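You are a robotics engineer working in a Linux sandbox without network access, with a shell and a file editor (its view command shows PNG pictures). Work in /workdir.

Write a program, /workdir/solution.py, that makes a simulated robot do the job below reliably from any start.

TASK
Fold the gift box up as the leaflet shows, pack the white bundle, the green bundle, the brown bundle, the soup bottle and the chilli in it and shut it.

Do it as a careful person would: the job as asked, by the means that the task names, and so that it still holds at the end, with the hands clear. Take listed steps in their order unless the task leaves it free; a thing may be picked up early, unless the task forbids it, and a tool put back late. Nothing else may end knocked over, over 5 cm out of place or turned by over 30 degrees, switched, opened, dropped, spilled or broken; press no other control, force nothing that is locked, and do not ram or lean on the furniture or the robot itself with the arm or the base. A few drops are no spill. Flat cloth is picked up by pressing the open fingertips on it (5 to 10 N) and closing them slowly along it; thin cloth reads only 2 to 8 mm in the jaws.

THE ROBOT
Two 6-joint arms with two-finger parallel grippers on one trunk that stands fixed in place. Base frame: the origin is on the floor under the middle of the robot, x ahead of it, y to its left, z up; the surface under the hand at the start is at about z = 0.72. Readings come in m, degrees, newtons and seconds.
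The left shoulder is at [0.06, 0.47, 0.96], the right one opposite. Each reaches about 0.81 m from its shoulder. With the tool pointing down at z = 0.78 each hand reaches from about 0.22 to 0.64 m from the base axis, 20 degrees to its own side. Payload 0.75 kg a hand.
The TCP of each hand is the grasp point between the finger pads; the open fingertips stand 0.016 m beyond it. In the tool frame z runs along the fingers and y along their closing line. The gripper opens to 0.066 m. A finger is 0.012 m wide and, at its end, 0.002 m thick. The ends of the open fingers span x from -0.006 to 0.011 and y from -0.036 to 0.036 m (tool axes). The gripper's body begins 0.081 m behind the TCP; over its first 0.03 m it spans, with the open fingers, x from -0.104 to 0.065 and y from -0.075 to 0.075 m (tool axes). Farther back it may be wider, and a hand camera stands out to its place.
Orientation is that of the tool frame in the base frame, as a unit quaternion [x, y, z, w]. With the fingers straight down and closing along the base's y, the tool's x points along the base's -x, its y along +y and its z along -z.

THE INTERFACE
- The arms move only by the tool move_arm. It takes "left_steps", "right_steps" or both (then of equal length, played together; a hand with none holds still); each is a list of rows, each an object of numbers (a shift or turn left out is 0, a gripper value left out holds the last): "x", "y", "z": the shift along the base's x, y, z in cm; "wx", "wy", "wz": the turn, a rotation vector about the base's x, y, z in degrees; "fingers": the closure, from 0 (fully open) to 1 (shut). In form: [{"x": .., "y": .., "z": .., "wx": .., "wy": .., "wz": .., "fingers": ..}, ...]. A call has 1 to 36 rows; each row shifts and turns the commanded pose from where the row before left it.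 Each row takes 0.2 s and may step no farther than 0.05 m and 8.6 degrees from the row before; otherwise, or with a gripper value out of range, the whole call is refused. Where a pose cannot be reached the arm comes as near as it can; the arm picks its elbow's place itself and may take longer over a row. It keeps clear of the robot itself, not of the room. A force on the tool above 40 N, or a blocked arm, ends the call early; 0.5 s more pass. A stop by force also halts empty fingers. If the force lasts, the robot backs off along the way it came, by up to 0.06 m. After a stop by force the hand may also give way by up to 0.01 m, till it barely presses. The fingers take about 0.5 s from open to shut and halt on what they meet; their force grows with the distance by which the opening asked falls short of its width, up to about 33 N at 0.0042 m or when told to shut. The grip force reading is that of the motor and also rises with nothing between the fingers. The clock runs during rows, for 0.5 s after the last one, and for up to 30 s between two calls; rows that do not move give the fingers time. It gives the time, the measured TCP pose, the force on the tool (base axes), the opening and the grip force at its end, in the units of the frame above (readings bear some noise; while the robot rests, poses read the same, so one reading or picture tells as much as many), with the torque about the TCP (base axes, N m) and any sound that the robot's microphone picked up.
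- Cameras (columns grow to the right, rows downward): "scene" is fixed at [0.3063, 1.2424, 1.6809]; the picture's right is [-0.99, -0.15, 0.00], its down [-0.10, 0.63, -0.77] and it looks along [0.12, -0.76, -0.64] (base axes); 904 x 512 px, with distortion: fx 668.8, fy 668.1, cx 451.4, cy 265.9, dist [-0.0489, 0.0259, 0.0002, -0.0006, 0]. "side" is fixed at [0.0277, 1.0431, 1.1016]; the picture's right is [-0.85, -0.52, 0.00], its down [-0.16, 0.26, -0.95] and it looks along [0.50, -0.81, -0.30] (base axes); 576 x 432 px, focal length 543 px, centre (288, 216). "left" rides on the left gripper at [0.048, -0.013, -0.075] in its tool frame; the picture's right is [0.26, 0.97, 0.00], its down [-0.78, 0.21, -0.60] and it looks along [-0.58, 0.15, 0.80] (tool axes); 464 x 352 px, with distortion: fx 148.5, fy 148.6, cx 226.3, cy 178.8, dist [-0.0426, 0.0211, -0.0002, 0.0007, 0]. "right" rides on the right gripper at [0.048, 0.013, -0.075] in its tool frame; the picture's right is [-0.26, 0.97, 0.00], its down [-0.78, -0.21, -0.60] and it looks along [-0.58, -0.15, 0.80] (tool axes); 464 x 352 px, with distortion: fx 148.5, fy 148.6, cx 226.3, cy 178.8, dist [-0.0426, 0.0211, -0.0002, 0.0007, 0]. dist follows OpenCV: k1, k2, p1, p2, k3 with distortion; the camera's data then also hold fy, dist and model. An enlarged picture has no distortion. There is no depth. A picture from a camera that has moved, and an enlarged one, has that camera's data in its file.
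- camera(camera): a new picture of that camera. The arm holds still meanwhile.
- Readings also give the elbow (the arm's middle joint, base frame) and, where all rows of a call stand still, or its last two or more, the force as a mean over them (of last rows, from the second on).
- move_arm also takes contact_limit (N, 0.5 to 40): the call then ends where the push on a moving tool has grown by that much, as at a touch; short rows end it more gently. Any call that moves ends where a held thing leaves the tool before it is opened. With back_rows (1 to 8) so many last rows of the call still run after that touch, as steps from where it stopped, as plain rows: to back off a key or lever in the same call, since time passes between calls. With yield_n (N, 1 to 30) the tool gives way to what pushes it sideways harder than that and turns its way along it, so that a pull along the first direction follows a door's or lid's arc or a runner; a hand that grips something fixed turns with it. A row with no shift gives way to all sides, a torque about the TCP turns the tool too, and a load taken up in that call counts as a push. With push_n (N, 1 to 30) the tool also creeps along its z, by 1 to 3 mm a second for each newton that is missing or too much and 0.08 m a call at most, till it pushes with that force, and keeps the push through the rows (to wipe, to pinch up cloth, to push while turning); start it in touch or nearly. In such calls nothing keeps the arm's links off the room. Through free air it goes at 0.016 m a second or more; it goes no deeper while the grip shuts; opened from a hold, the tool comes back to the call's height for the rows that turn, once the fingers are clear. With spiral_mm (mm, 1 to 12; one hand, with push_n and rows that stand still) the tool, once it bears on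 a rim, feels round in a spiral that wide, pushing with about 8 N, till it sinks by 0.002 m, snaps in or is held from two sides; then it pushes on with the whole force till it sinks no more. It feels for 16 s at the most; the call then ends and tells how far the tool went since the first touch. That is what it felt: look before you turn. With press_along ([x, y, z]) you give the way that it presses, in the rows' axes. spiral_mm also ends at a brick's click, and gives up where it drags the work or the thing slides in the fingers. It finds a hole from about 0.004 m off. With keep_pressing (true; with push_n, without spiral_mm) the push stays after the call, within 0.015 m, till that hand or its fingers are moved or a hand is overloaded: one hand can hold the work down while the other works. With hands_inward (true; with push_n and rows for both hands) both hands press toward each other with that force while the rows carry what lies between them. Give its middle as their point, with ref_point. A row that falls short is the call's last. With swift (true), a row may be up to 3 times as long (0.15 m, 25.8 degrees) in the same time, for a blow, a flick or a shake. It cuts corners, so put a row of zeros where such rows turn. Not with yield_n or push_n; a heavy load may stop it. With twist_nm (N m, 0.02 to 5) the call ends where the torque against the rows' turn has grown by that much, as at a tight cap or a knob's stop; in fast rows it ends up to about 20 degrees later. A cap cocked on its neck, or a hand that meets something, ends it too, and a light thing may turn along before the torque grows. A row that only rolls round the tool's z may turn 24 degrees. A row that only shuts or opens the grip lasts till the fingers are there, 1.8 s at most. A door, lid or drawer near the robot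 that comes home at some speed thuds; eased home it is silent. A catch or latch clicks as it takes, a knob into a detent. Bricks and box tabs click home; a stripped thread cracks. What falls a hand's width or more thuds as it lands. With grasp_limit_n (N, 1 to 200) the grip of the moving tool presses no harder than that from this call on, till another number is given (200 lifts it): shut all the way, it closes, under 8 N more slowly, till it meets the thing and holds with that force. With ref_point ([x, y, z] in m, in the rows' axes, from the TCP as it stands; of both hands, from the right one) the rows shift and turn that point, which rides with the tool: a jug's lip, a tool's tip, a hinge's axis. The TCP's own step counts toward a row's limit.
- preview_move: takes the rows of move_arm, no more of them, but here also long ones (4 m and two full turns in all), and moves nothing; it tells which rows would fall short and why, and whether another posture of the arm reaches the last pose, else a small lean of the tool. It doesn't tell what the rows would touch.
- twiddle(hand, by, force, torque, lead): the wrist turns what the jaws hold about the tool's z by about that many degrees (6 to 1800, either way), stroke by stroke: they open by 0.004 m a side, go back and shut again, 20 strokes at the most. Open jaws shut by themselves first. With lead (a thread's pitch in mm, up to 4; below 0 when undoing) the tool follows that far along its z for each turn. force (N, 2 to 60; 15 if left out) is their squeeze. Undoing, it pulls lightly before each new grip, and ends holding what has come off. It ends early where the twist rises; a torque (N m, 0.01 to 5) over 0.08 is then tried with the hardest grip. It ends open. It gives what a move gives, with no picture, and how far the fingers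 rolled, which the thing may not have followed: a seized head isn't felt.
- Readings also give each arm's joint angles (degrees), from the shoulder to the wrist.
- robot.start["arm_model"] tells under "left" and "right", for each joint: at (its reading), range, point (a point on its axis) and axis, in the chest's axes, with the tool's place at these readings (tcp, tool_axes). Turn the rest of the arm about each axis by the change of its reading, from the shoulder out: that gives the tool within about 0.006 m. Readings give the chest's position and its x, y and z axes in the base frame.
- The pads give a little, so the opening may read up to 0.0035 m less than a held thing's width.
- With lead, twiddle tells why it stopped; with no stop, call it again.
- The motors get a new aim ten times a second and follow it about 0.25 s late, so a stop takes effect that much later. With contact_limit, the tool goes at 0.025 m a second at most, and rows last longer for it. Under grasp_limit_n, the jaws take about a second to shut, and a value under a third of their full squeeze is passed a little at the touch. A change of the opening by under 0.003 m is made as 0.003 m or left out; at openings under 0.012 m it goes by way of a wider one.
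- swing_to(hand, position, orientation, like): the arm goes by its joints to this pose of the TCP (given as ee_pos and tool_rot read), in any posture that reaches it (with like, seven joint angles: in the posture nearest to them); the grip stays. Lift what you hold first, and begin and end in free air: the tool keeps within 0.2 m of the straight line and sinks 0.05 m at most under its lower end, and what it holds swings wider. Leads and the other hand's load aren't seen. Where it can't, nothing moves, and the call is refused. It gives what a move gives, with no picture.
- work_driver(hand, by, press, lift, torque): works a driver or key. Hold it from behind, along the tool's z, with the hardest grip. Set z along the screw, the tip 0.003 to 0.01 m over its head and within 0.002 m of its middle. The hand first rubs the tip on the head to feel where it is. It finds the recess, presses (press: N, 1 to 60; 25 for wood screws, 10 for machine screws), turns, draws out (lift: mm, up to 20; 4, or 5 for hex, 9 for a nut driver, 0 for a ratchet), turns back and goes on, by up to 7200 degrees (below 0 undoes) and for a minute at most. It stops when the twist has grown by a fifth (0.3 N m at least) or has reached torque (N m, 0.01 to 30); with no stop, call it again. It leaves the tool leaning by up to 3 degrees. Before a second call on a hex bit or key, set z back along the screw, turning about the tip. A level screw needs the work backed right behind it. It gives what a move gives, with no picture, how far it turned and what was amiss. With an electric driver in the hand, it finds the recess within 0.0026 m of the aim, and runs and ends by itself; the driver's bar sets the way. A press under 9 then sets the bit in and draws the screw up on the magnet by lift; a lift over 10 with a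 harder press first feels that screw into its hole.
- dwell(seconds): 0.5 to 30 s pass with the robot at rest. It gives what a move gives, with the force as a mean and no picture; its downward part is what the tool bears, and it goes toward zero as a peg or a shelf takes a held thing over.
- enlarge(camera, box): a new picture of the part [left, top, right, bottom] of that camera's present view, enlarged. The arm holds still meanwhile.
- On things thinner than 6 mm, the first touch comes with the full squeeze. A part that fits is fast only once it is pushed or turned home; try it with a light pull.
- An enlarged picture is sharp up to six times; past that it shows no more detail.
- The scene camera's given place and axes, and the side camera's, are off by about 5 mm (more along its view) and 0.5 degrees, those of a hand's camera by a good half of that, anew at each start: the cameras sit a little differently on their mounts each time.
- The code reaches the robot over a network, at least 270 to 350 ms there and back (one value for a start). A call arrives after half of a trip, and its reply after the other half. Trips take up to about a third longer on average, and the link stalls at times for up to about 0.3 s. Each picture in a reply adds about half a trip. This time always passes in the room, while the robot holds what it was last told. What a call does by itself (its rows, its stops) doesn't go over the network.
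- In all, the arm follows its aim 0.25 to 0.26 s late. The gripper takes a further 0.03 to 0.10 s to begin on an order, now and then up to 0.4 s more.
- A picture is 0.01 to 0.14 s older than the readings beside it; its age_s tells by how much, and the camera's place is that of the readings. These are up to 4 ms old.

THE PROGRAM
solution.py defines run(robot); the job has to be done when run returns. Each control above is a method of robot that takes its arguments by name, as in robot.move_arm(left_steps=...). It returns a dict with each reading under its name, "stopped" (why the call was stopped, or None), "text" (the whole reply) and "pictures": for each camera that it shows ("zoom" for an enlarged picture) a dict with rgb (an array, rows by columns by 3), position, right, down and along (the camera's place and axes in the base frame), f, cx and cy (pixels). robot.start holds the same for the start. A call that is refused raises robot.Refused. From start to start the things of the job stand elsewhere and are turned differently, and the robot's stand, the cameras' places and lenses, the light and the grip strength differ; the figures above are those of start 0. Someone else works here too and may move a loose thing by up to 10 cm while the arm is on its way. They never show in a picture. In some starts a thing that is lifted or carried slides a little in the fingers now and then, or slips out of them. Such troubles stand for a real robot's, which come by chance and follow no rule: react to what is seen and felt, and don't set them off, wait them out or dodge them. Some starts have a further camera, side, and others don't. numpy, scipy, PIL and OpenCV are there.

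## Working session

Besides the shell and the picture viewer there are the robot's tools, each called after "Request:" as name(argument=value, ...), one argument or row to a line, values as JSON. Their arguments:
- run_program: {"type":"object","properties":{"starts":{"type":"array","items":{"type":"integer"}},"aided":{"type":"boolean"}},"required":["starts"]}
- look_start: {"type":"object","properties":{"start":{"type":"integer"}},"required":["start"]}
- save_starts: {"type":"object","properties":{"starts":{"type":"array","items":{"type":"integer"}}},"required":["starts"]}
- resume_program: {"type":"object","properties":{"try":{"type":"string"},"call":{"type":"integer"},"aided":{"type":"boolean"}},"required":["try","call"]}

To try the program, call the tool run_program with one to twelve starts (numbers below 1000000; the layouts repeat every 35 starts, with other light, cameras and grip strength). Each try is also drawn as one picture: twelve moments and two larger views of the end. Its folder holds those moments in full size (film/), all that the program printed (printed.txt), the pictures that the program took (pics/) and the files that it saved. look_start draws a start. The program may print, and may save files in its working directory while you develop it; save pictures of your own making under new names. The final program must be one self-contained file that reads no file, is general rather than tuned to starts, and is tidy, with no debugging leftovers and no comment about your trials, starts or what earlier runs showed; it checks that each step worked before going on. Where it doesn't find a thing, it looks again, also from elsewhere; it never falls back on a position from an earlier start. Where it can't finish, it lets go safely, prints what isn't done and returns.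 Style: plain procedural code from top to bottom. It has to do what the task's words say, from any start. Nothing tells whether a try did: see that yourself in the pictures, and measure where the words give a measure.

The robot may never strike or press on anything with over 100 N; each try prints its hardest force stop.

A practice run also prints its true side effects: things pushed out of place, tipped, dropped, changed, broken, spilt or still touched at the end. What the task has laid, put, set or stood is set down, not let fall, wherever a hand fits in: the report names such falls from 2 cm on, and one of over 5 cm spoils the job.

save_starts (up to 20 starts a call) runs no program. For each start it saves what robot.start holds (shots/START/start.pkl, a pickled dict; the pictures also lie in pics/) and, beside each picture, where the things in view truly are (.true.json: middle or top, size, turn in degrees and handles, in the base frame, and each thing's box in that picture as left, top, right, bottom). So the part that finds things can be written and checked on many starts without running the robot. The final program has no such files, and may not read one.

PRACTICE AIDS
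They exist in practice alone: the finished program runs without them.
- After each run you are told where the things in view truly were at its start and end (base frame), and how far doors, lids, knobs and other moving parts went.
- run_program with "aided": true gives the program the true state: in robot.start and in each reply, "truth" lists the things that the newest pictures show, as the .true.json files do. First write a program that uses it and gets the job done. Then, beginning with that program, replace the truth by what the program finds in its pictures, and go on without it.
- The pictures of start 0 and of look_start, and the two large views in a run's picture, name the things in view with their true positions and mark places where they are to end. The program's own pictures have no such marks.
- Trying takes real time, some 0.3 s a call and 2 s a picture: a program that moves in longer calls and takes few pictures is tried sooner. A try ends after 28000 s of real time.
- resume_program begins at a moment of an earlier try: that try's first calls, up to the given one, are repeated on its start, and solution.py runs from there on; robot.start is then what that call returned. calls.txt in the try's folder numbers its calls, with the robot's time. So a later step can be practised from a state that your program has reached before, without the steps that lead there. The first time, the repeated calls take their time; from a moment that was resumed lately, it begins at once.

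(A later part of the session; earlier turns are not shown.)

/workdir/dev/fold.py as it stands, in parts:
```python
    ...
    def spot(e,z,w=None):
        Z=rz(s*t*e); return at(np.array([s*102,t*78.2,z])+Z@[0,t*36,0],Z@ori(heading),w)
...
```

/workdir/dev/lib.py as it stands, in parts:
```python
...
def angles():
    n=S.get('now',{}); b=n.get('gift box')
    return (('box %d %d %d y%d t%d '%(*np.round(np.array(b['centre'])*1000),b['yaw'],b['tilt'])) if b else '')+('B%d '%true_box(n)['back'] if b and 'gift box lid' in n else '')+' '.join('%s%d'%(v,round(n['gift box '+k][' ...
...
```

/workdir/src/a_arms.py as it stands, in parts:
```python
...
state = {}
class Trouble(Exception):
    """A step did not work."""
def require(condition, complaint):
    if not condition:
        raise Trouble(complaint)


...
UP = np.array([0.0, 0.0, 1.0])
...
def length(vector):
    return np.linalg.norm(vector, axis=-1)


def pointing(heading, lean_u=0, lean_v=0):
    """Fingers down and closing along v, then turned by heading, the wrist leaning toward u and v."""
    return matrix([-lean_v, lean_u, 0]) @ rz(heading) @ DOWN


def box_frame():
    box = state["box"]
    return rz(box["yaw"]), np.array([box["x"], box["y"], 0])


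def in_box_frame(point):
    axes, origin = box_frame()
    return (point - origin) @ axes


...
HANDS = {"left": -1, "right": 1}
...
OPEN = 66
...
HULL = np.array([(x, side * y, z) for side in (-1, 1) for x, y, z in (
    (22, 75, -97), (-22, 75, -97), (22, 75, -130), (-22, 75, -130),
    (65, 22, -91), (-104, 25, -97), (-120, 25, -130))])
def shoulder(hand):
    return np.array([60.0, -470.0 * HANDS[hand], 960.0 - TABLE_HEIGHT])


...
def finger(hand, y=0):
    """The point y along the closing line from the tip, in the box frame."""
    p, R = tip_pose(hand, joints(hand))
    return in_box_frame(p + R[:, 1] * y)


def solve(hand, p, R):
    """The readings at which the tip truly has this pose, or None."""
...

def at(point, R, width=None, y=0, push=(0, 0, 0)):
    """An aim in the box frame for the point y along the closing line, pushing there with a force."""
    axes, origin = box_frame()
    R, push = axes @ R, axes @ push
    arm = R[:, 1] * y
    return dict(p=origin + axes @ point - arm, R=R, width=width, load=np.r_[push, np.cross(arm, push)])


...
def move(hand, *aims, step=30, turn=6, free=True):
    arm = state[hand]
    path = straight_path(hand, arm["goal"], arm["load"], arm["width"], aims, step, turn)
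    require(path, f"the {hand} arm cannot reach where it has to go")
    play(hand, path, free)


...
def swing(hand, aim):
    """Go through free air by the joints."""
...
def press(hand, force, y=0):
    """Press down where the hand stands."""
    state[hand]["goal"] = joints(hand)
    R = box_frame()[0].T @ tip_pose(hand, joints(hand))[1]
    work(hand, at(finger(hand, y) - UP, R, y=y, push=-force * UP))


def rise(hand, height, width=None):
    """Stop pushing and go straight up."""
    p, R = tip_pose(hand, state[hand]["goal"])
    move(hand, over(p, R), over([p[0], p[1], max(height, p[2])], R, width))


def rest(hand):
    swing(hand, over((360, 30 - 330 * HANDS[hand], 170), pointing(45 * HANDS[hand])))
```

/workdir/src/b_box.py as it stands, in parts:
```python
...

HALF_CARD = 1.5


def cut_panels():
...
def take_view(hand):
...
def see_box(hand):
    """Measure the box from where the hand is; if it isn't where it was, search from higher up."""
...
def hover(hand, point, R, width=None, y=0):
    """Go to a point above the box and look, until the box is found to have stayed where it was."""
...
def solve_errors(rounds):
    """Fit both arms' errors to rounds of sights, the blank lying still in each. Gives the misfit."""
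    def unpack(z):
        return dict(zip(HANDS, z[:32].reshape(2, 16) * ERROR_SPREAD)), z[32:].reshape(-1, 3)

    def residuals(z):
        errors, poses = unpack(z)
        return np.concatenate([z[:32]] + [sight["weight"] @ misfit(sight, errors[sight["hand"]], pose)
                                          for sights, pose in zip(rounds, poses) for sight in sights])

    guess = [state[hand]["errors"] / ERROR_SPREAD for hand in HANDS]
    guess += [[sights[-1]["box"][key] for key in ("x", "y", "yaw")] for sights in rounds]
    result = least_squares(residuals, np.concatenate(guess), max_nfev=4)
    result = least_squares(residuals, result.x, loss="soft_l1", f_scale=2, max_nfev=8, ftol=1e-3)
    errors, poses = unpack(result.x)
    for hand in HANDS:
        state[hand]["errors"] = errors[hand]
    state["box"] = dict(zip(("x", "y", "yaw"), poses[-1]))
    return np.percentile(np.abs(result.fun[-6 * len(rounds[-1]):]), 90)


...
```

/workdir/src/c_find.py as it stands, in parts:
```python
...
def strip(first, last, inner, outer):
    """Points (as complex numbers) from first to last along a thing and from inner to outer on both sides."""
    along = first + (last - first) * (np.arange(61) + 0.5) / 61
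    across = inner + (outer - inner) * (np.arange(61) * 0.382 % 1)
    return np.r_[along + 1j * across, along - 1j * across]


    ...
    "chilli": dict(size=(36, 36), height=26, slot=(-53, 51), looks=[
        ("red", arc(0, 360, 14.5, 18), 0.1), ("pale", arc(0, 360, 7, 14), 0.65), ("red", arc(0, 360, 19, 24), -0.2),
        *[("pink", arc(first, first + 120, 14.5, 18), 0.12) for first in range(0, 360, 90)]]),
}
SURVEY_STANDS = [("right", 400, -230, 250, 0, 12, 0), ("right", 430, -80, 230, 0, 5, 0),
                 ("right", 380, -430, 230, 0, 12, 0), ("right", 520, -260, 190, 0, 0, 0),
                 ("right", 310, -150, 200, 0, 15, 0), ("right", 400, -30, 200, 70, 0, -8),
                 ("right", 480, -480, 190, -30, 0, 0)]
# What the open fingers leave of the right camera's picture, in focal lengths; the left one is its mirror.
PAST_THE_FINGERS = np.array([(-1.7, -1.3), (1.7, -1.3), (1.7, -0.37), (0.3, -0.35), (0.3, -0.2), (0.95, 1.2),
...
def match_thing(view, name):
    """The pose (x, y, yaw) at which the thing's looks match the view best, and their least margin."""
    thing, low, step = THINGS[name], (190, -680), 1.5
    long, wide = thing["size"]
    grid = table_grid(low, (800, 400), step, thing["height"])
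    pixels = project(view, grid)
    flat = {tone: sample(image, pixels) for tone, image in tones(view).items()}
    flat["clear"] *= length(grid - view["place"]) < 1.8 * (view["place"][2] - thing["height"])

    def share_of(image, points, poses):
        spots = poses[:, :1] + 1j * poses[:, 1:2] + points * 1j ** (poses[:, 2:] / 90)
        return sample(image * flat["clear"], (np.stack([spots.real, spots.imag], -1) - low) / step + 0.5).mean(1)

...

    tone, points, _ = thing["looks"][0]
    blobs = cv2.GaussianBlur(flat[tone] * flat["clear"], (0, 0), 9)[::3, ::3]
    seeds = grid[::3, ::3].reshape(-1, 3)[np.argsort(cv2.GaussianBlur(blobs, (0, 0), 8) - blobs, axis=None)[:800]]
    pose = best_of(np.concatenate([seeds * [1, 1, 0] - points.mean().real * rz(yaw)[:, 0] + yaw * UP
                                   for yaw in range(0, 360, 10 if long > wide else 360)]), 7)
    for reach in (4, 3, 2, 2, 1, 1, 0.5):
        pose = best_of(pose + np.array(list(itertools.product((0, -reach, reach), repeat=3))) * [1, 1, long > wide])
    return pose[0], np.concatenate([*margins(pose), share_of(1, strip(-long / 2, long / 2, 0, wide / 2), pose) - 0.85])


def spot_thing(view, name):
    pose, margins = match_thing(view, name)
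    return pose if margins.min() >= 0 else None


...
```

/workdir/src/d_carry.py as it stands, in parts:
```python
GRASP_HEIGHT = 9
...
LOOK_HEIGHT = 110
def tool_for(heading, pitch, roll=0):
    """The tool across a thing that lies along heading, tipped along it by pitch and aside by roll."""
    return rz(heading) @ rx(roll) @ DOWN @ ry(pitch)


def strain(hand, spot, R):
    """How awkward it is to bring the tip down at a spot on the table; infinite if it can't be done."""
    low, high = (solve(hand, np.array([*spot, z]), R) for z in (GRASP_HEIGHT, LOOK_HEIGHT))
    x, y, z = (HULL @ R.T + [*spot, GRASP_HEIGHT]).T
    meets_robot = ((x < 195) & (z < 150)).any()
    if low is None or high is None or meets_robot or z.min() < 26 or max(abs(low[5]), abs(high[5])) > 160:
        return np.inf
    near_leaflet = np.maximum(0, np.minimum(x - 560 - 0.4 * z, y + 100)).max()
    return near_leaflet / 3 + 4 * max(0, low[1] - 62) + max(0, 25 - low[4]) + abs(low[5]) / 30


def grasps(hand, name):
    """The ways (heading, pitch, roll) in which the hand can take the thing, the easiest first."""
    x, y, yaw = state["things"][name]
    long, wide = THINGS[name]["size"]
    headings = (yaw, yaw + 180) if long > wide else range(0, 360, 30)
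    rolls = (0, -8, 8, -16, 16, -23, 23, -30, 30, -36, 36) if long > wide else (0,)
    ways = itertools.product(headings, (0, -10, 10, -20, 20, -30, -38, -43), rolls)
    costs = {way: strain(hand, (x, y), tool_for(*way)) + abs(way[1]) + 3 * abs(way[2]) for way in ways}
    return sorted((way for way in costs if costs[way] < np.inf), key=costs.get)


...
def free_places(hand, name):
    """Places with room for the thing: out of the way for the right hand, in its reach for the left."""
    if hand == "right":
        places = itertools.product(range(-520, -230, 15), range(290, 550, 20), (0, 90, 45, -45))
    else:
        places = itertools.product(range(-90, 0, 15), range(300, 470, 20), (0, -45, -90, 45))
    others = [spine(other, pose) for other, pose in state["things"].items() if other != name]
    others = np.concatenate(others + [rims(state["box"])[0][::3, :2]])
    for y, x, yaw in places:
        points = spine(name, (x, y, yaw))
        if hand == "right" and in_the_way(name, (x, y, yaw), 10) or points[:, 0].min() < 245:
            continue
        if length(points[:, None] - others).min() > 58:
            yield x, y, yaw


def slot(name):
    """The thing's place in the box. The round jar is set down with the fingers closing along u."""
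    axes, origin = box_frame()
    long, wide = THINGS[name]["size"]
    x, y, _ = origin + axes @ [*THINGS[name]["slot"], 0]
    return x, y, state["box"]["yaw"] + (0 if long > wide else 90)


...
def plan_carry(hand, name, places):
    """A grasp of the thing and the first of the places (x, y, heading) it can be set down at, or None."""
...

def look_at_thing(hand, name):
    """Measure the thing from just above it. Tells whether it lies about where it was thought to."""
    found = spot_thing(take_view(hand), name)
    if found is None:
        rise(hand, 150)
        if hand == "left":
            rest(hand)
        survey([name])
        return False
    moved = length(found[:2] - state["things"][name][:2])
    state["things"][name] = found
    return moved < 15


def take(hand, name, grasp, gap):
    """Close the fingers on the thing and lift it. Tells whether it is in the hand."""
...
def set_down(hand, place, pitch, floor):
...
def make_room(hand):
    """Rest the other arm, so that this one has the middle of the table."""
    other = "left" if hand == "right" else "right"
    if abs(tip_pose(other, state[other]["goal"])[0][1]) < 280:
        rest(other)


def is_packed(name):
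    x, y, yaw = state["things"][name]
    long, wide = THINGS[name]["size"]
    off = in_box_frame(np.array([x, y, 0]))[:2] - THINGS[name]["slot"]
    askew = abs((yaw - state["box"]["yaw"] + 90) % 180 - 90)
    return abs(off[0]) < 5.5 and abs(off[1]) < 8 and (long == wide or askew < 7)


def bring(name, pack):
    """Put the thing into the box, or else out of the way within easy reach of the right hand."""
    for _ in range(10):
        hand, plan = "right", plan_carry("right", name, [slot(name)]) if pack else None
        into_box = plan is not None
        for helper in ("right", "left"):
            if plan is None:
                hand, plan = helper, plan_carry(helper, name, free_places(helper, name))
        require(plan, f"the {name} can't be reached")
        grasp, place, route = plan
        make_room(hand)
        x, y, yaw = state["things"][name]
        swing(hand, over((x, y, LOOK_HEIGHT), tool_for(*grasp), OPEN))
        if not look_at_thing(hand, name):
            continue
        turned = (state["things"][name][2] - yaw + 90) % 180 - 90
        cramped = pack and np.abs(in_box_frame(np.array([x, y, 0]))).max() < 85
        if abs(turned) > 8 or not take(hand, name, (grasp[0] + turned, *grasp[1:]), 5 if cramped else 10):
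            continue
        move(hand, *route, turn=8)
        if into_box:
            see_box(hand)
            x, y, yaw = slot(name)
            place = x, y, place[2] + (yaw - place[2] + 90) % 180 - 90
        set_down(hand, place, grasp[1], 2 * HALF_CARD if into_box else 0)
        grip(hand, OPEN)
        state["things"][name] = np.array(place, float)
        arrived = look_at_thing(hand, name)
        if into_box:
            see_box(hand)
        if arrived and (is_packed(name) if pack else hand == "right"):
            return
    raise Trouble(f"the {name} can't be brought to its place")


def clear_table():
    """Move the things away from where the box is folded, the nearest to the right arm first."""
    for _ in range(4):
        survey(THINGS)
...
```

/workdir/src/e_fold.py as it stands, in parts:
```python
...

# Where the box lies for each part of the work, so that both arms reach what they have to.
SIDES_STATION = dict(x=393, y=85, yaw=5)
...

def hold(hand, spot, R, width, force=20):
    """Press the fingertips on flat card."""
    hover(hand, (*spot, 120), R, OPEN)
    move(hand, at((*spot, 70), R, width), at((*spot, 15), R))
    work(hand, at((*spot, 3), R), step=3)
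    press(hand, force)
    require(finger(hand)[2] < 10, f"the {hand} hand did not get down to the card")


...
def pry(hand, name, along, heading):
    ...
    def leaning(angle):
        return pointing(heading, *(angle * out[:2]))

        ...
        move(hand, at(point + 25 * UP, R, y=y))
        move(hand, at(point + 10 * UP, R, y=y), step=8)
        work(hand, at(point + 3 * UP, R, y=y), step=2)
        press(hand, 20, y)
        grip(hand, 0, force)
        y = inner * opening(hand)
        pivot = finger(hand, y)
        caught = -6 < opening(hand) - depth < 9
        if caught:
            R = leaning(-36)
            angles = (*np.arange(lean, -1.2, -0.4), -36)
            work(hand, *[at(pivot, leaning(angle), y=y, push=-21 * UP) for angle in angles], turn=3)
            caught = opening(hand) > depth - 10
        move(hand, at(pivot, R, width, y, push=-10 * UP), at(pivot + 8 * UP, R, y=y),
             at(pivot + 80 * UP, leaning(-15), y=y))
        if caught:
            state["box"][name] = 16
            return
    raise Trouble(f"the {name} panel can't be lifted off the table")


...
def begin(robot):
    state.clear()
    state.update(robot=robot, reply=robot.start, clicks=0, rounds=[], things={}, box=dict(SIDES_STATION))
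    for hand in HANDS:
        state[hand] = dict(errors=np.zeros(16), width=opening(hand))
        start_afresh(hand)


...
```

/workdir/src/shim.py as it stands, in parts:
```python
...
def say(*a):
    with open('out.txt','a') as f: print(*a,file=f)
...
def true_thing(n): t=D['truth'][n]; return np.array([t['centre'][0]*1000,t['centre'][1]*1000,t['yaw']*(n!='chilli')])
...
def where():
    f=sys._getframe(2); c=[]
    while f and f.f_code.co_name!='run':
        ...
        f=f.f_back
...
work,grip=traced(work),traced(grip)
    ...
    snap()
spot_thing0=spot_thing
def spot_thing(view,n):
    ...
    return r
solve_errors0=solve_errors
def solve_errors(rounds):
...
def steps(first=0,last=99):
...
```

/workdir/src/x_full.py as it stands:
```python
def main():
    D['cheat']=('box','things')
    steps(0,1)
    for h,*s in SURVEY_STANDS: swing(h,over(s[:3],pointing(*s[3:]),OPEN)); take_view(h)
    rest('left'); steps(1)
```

```bash
cd /workdir/src; cat > ed.py <<'E'
import re
def sub(f,a,b,n=1):
    s=open(f).read(); assert s.count(a)>=1 and (n==0 or s.count(a)==n),(f,a,s.count(a)); open(f,'w').write(s.replace(a,b))
def func(f,name,text):
    s=open(f).read(); m=re.search(r'(?ms)^def %s\(.*?(?=^\S|\Z)'%name,s); assert m,name
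    open(f,'w').write(s[:m.start()]+(text.strip('\n')+'\n\n\n' if text else '')+s[m.end():])
A,B,C,D,E='a_arms.py b_box.py c_find.py d_carry.py e_fold.py'.split()
E
python3 - <<'EOF'
from ed import *
func(A,'over','''
def over(point, R, width=None, y=0, push=(0, 0, 0)):
    """An aim in the table frame for the point y along the closing line, pushing there with a force."""
    arm = R[:, 1] * y
    return dict(p=point - arm, R=R, width=width, load=np.r_[push, np.cross(arm, push)])
''')
func(A,'at','''
def at(point, R, width=None, y=0, push=(0, 0, 0)):
    """The same in the box frame."""
    axes, origin = box_frame()
    return over(origin + axes @ point, axes @ R, width, y, axes @ push)
''')
sub(C,'14.5, 18), 0.1), ("pale"','14.5, 18), 0.14), ("pale"'); sub(C,'14.5, 18), 0.12) for','14.5, 18), 0.17) for')
s=open(C).read(); a=s.index('SURVEY_STANDS ='); b=s.index('# What the open')
open(C,'w').write(s[:a]+'''SURVEY_STANDS = [(480, -300, 210, -90, 0, -30), (520, -180, 210, -45, 21, -21), (360, -120, 210, -90, 0, -30),
                 (480, -480, 210, 0, 30, 0), (440, 0, 210, -90, 0, -30), (520, -300, 210, 45, 11, 11),
                 (380, -300, 190, 0, 25, 0), (520, -480, 210, 45, 21, 21), (440, -60, 170, 45, 0, 0)]
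'''+s[b:])
sub(C,'''    return pose[0], np.concatenate([*margins(pose), share_of(1, strip(-long / 2, long / 2, 0, wide / 2), pose) - 0.85])''',
'''    in_sight = share_of(1, strip(-long / 2, long / 2, 0, wide / 2), pose)
    return pose[0], np.concatenate([*margins(pose), 2 * (in_sight - 0.85)])''')
func(C,'spot_thing','')
sub(C,"and their least margin.","and each look's margin.")
func(C,'survey','''
def survey(names, first=0):
    """Find the things from high up, looking from further places while one of them is in doubt."""
    best = dict.fromkeys(names, -np.inf)
    for stand in np.roll(SURVEY_STANDS, -first, 0):
        doubtful = [name for name in names if best[name] < 0.04]
        if doubtful:
            swing("right", over(stand[:3], pointing(*stand[3:]), OPEN))
            view = take_view("right")
        for name in doubtful:
            pose, margins = match_thing(view, name)
            if margins.min() > best[name]:
                best[name], state["things"][name] = margins.min(), pose
    for name in names:
        require(best[name] > -0.12, f"the {name} can't be found")
''')
func(D,'strain','''
def lookout(spot, R):
    """The aim from which the tool points at a spot on the table."""
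    return over(np.r_[spot[:2], 0] + R[:, 2] * LOOK_HEIGHT / R[2, 2], R, OPEN)


def strain(hand, spot, R):
    """How awkward it is to bring the tip down at a spot on the table; infinite if it can't be done."""
    points = np.array([(*spot, GRASP_HEIGHT), (*spot, LOOK_HEIGHT), lookout(spot, R)["p"]])
    low, *high = angles = [solve(hand, point, R) for point in points]
    x, y, z = (HULL @ R.T + points[0]).T
    meets_robot = ((x < 195) & (z < 150)).any()
    if meets_robot or z.min() < 26 or any(q is None or abs(q[5]) > 160 for q in angles):
        return np.inf
    near_leaflet = np.maximum(0, np.minimum(x - 560 - 0.4 * z, y + 100)).max()
    return near_leaflet / 3 + 4 * max(0, low[1] - 62) + max(0, 25 - low[4]) + abs(low[5]) / 30
'''.replace("low, *high = angles = [solve(hand, point, R) for point in points]","angles = [solve(hand, point, R) for point in points]").replace("    near_leaflet =","    low = angles[0]\n    near_leaflet ="))
sub(D,'(0, -8, 8, -16, 16, -23, 23, -30, 30, -36, 36)','(0, -8, 8, -16, 16)')
sub(D,'range(290, 550, 20)','range(310, 550, 15)'); sub(D,'points[:, 0].min() < 245','points[:, 0].min() < 280')
func(D,'look_at_thing','''
def look_at_thing(hand, name, R):
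    """Measure the thing from just above it. Tells whether it lies about where it was thought to."""
    make_room(hand)
    swing(hand, lookout(state["things"][name], R))
    pose, margins = match_thing(take_view(hand), name)
    if margins.min() < 0:
        rise(hand, 150)
        make_room("right")
        state["searches"] += 1
        survey([name], state["searches"])
        return False
    moved = length(pose[:2] - state["things"][name][:2])
    state["things"][name] = pose
    return moved < 15


def drag_nearer(name):
    """Press on a thing that lies too far off to be taken, and pull it toward the nearer shoulder."""
    ways = {hand: np.r_[state["things"][name][:2] - shoulder(hand)[:2], 0] for hand in HANDS}
    hand = min(HANDS, key=lambda hand: length(ways[hand]))
    out = ways[hand] / length(ways[hand])
    R = tool_for(np.degrees(np.arctan2(out[1], out[0])), -40)
    if look_at_thing(hand, name, R):
        top = np.r_[state["things"][name][:2], 20]
        move(hand, over(top + 50 * UP, R, 0), over(top + 14 * UP, R))
        work(hand, over(top, R, push=-5 * UP), step=3)
        work(hand, over(top - 90 * out, R, push=-5 * UP - 2 * out), step=8)
        press(hand, 0)
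        rise(hand, LOOK_HEIGHT)
        state["things"][name] -= 90 * out
''')
func(D,'bring','''
def bring(name, pack):
    """Put the thing into the box, or else out of the way within easy reach of the right hand."""
    for _ in range(12):
        hand, plan = "right", plan_carry("right", name, [slot(name)]) if pack else None
        into_box = plan is not None
        for helper in ("right", "left"):
            if plan is None:
                hand, plan = helper, plan_carry(helper, name, free_places(helper, name))
        if plan is None:
            drag_nearer(name)
            continue
        grasp, place, route = plan
        yaw = state["things"][name][2]
        if not look_at_thing(hand, name, tool_for(*grasp)):
            continue
        x, y, new_yaw = state["things"][name]
        turned = (new_yaw - yaw + 90) % 180 - 90
        grasp = grasp[0] + turned, *grasp[1:]
        if abs(turned) > 8 or strain(hand, (x, y), tool_for(*grasp)) == np.inf:
            continue
        cramped = pack and np.abs(in_box_frame(np.array([x, y, 0]))).max() < 85
        if not take(hand, name, grasp, 5 if cramped else 10):
            continue
        move(hand, *route, turn=8)
        if into_box:
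            see_box(hand)
            x, y, yaw = slot(name)
            place = x, y, place[2] + (yaw - place[2] + 90) % 180 - 90
        set_down(hand, place, grasp[1], 2 * HALF_CARD if into_box else 0)
        state["things"][name] = np.array(place, float)
        arrived = look_at_thing(hand, name, tool_for(place[2], grasp[1]))
        if into_box:
            see_box(hand)
        if arrived and (is_packed(name) if pack else hand == "right"):
            return
    raise Trouble(f"the {name} can't be brought to its place")
''')
s=open(E).read(); a=s.index('# Where the box lies'); b=s.index('def hold')
open(E,'w').write(s[:a]+'''# For each part of the work: where the box lies (x, y, yaw), so that both arms reach what they have to,
# and the hand, the spot, the tool's axes and the opening with which it is slid there.
SIDES_STATION = (393, 85, 5), "left", (15, 108), pointing(-90), OPEN
FRONT_STATION = (380, 0, 0), "left", (0, 25), pointing(90, 0, 20), 40
LID_STATION = (403, -72, 0), "right", (0, -10), pointing(90, 0, -12), OPEN


'''+s[b:])
func(E,'slide','''
def way_to_station():
    return state["station"][0] - np.array([state["box"][key] for key in POSE])


def slide(station):
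    """Drag the box to a station under the fingertips. It turns only while it slides, so zigzag."""
    state["station"] = goal, hand, spot, R, width = station
    for slack in np.linspace(1, 1.5, 8):
        hover(hand, (*spot, 120), R, OPEN)
        way = way_to_station()
        if length(way[:2]) < 6 * slack and abs(way[2]) < 2 * slack:
            return
        hold(hand, spot, R, width, 12)
        point = finger(hand)
        strokes = 2 * int(np.ceil(abs(way[2]) / 8)) if abs(way[2]) > 1.5 else 1
        aims = [at(point, R)]
        for left in reversed(range(strokes)):
            state["box"].update(zip(POSE, goal - way * left / strokes + [0, 55 * (left % 2), 0]))
            start, end = aims[-1], at(point, R)
            push = 3.3 * (end["p"] - start["p"]) / length(end["p"] - start["p"]) - 12 * UP
            aims += [over(aim["p"], aim["R"], push=push) for aim in (start, end)]
        work(hand, *aims[1:], step=12, turn=3)
        work(hand, at(point + (point - finger(hand)) * [1, 1, 0], R, push=push @ box_frame()[0]), step=5)
        press(hand, 0)
        rise(hand, 120)
    raise Trouble("the box can't be slid into place")
''')
sub(E,'''        move(hand, at(pivot, R, width, y, push=-10 * UP), at(pivot + 8 * UP, R, y=y),
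             at(pivot + 80 * UP, leaning(-15), y=y))
        if caught:
            state["box"][name] = 16
            return
''','''        if caught:
            move(hand, at(pivot, R, width, y, push=-10 * UP), at(pivot + 8 * UP, R, y=y),
                 at(pivot + 80 * UP, leaning(-15), y=y))
            state["box"][name] = 16
            return
        press(hand, 0)
        rise(hand, 100)
        if length(way_to_station() * [1, 1, 3]) > 12:
            rest(hand)
            slide(state["station"])
''')
sub(E,'things={}, box=dict(SIDES_STATION))','searches=0, things={},\n                 box=dict(zip(POSE, SIDES_STATION[0])))')
sub(B,'HALF_CARD = 1.5\n','HALF_CARD = 1.5\nPOSE = ("x", "y", "yaw")\n'); sub(B,'for key in ("x", "y", "yaw")','for key in POSE'); sub(B,'zip(("x", "y", "yaw"),','zip(POSE,')
s=open('shim.py').read(); a=s.index('spot_thing0='); b=s.index('solve_errors0=')
open('shim.py','w').write(s[:a]+'''match_thing0=match_thing
def match_thing(view,n):
    if D['dry']: return state['things'].get(n,true_thing(n)),np.ones(1)
    r,m=match_thing0(view,n); w=where()
    if n in D['now'] and (m.min()>0 or 'look' in w):
        e=r-true_thing(n)-D['off']; e[2]=(e[2]+90)%180-90; say(D['n'],w,'spot',n,e,'%.2f@%d'%(m.min(),m.argmin()))
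    elif 'look' in w: say(D['n'],w,'spot',n,r,'%.2f@%d'%(m.min(),m.argmin()))
    return r,m
'''+s[b:])
open('x_full.py','w').write("def main():\n    D['cheat']=('box',)\n    steps()\n")
EOF
./mk x_full.py;  P=plan python3 dry.py 6 13 19 10 | cut -c1-120; python3 dry.py 0 1 2 3 4 5 7 8 9 11 12 14 15 16 17 18 | cut -c1-150 | grep -v DONE
```

```text
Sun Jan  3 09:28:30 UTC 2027
6 plan right brown bundle [ 318. -183.  136.] [136.   0.   0.] [ 310. -520.   90.]
22 plan right soup bottle [ 479. -271.  -27.] [-27.   0.   0.] [ 370. -520.  -90.]
39 plan right chilli [432. -80.   0.] [60  0  0] [ 430 -520    0]
56 plan right white bundle [ 358.   -5. -174.] [6. 0. 0.] [ 490. -520.   90.]
6 FAIL 78 Trouble('the right arm cannot reach where it has to go') steps:1449 clear_table:975 bring:939 drag_nearer:881 
6 plan right green bundle [ 351. -130.   13.] [13.  0.  0.] [ 310. -520.   90.]
22 plan right brown bundle [ 518. -241.   20.] [20.  0.  0.] [ 370. -520.   90.]
39 plan right white bundle [307. -16.   3.] [3. 0. 0.] [ 430. -520.   90.]
56 plan right chilli [ 517. -121.   -0.] [300   0   0] [ 490 -520  360]
73 plan left soup bottle [581. -23. -36.] [-36. -43.  -8.] [300. -90. -90.]
89 plan right soup bottle [300. -90. -90.] [90.  0.  0.] [ 535. -475.  135.]
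13 FAIL 110 TypeError('slide() takes 1 positional argument but 5 were given') steps:1449 raise_sides:1142 
6 plan right brown bundle [ 402. -234.   57.] [57.  0.  0.] [ 310. -520.   90.]
22 plan right green bundle [ 362. -106.   -4.] [-4.  0.  0.] [ 370. -520.  -90.]
39 plan right white bundle [394. -33.  17.] [17.  0.  0.] [ 430. -520.   90.]
56 plan right chilli [ 520. -135.    0.] [60  0  0] [ 490 -520    0]
73 plan left soup bottle [586.  27. -14.] [-14. -43.   0.] [300. -90. -90.]
90 plan right soup bottle [300. -90. -90.] [90.  0.  0.] [ 535. -475.  135.]
19 FAIL 111 TypeError('slide() takes 1 positional argument but 5 were given') steps:1449 raise_sides:1142 
6 plan right white bundle [ 280. -221.   15.] [15.  0.  0.] [ 310. -520.   90.]
22 plan right soup bottle [ 384. -113. -160.] [20.  0.  0.] [ 370. -520.   90.]
39 plan right chilli [ 536. -145.    0.] [270   0   0] [ 430. -520.  360.]
56 plan right green bundle [405.  35.   3.] [183.  20.   0.] [ 490. -520.   90.]
73 plan left brown bundle [552.  58. -78.] [-78. -30.   0.] [300. -90. -90.]
89 plan right brown bundle [300. -90. -90.] [90.  0.  0.] [ 370. -400.  135.]
10 FAIL 110 TypeError('slide() takes 1 positional argument but 5 were given') steps:1449 raise_sides:1142 
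0 FAIL 92 TypeError('slide() takes 1 positional argument but 5 were given') steps:1449 raise_sides:1142 
1 FAIL 94 TypeError('slide() takes 1 positional argument but 5 were given') steps:1449 raise_sides:1142 
2 FAIL 76 TypeError('slide() takes 1 positional argument but 5 were given') steps:1449 raise_sides:1142 
3 FAIL 76 TypeError('slide() takes 1 positional argument but 5 were given') steps:1449 raise_sides:1142 
4 FAIL 92 TypeError('slide() takes 1 positional argument but 5 were given') steps:1449 raise_sides:1142 
5 FAIL 77 TypeError('slide() takes 1 positional argument but 5 were given') steps:1449 raise_sides:1142 
7 FAIL 90 TypeError('slide() takes 1 positional argument but 5 were given') steps:1449 raise_sides:1142 
8 FAIL 92 TypeError('slide() takes 1 positional argument but 5 were given') steps:1449 raise_sides:1142 
9 FAIL 61 TypeError('slide() takes 1 positional argument but 5 were given') steps:1449 raise_sides:1142 
11 FAIL 60 TypeError('slide() takes 1 positional argument but 5 were given') steps:1449 raise_sides:1142 
12 FAIL 92 TypeError('slide() takes 1 positional argument but 5 were given') steps:1449 raise_sides:1142 
14 FAIL 92 TypeError('slide() takes 1 positional argument but 5 were given') steps:1449 raise_sides:1142 
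15 FAIL 92 TypeError('slide() takes 1 positional argument but 5 were given') steps:1449 raise_sides:1142 
16 FAIL 112 TypeError('slide() takes 1 positional argument but 5 were given') steps:1449 raise_sides:1142 
17 FAIL 75 TypeError('slide() takes 1 positional argument but 5 were given') steps:1449 raise_sides:1142 
18 FAIL 60 TypeError('slide() takes 1 positional argument but 5 were given') steps:1449 raise_sides:1142 
```

```bash
cd /workdir/src; sed -i -E 's/slide\("(left|right)", .*, ([A-Z]+_STATION)\)/slide(\2)/' e_fold.py; python3 - <<'EOF'
from ed import *
sub(D,'''    R = tool_for(np.degrees(np.arctan2(out[1], out[0])), -40)
''','''    R = tool_for(np.degrees(np.arctan2(out[1], out[0])), -np.interp(length(ways[hand]), [540, 710], [0, 40]))
''')
sub(D,'90 * out','80 * out',2)
EOF
./mk x_full.py;  P=plan python3 dry.py 6 | cut -c1-120; python3 dry.py 0 1 2 3 4 5 7 8 9 10 | cut -c1-150 | grep -v DONE &  python3 dry.py 6 >/dev/null; wait
```

```text
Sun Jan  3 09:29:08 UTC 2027
6 plan right brown bundle [ 318. -183.  136.] [136.   0.   0.] [ 310. -520.   90.]
22 plan right soup bottle [ 479. -271.  -27.] [-27.   0.   0.] [ 370. -520.  -90.]
39 plan right chilli [432. -80.   0.] [60  0  0] [ 430 -520    0]
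56 plan right white bundle [ 358.   -5. -174.] [6. 0. 0.] [ 490. -520.   90.]
81 plan right green bundle [ 591. -180.  -67.] [-67.   0.   8.] [ 370. -400.  -45.]
293 plan right white bundle [ 490. -520.   90.] [270.   0.   0.] [ 403. -114.  360.]
309 plan right green bundle [ 370. -400.  -45.] [-45.   0.   0.] [403. -85.   0.]
325 plan right brown bundle [ 310. -520.   90.] [270.   0.   0.] [403. -56. 360.]
342 plan right soup bottle [ 370. -520.  -90.] [-90.   0.   0.] [431. -21.   0.]
359 plan right chilli [ 430. -520.    0.] [0 0 0] [350. -21. -90.]
6 DONE 404 t1016 {'x': 362, 'y': 225, 'yaw': 11, 'Fr': 0, 'To': 0, 'In': 0, 'Ba': 0, 'FS': 0, 'FFE': 0, 'NS': 0, 'NBE': 
```

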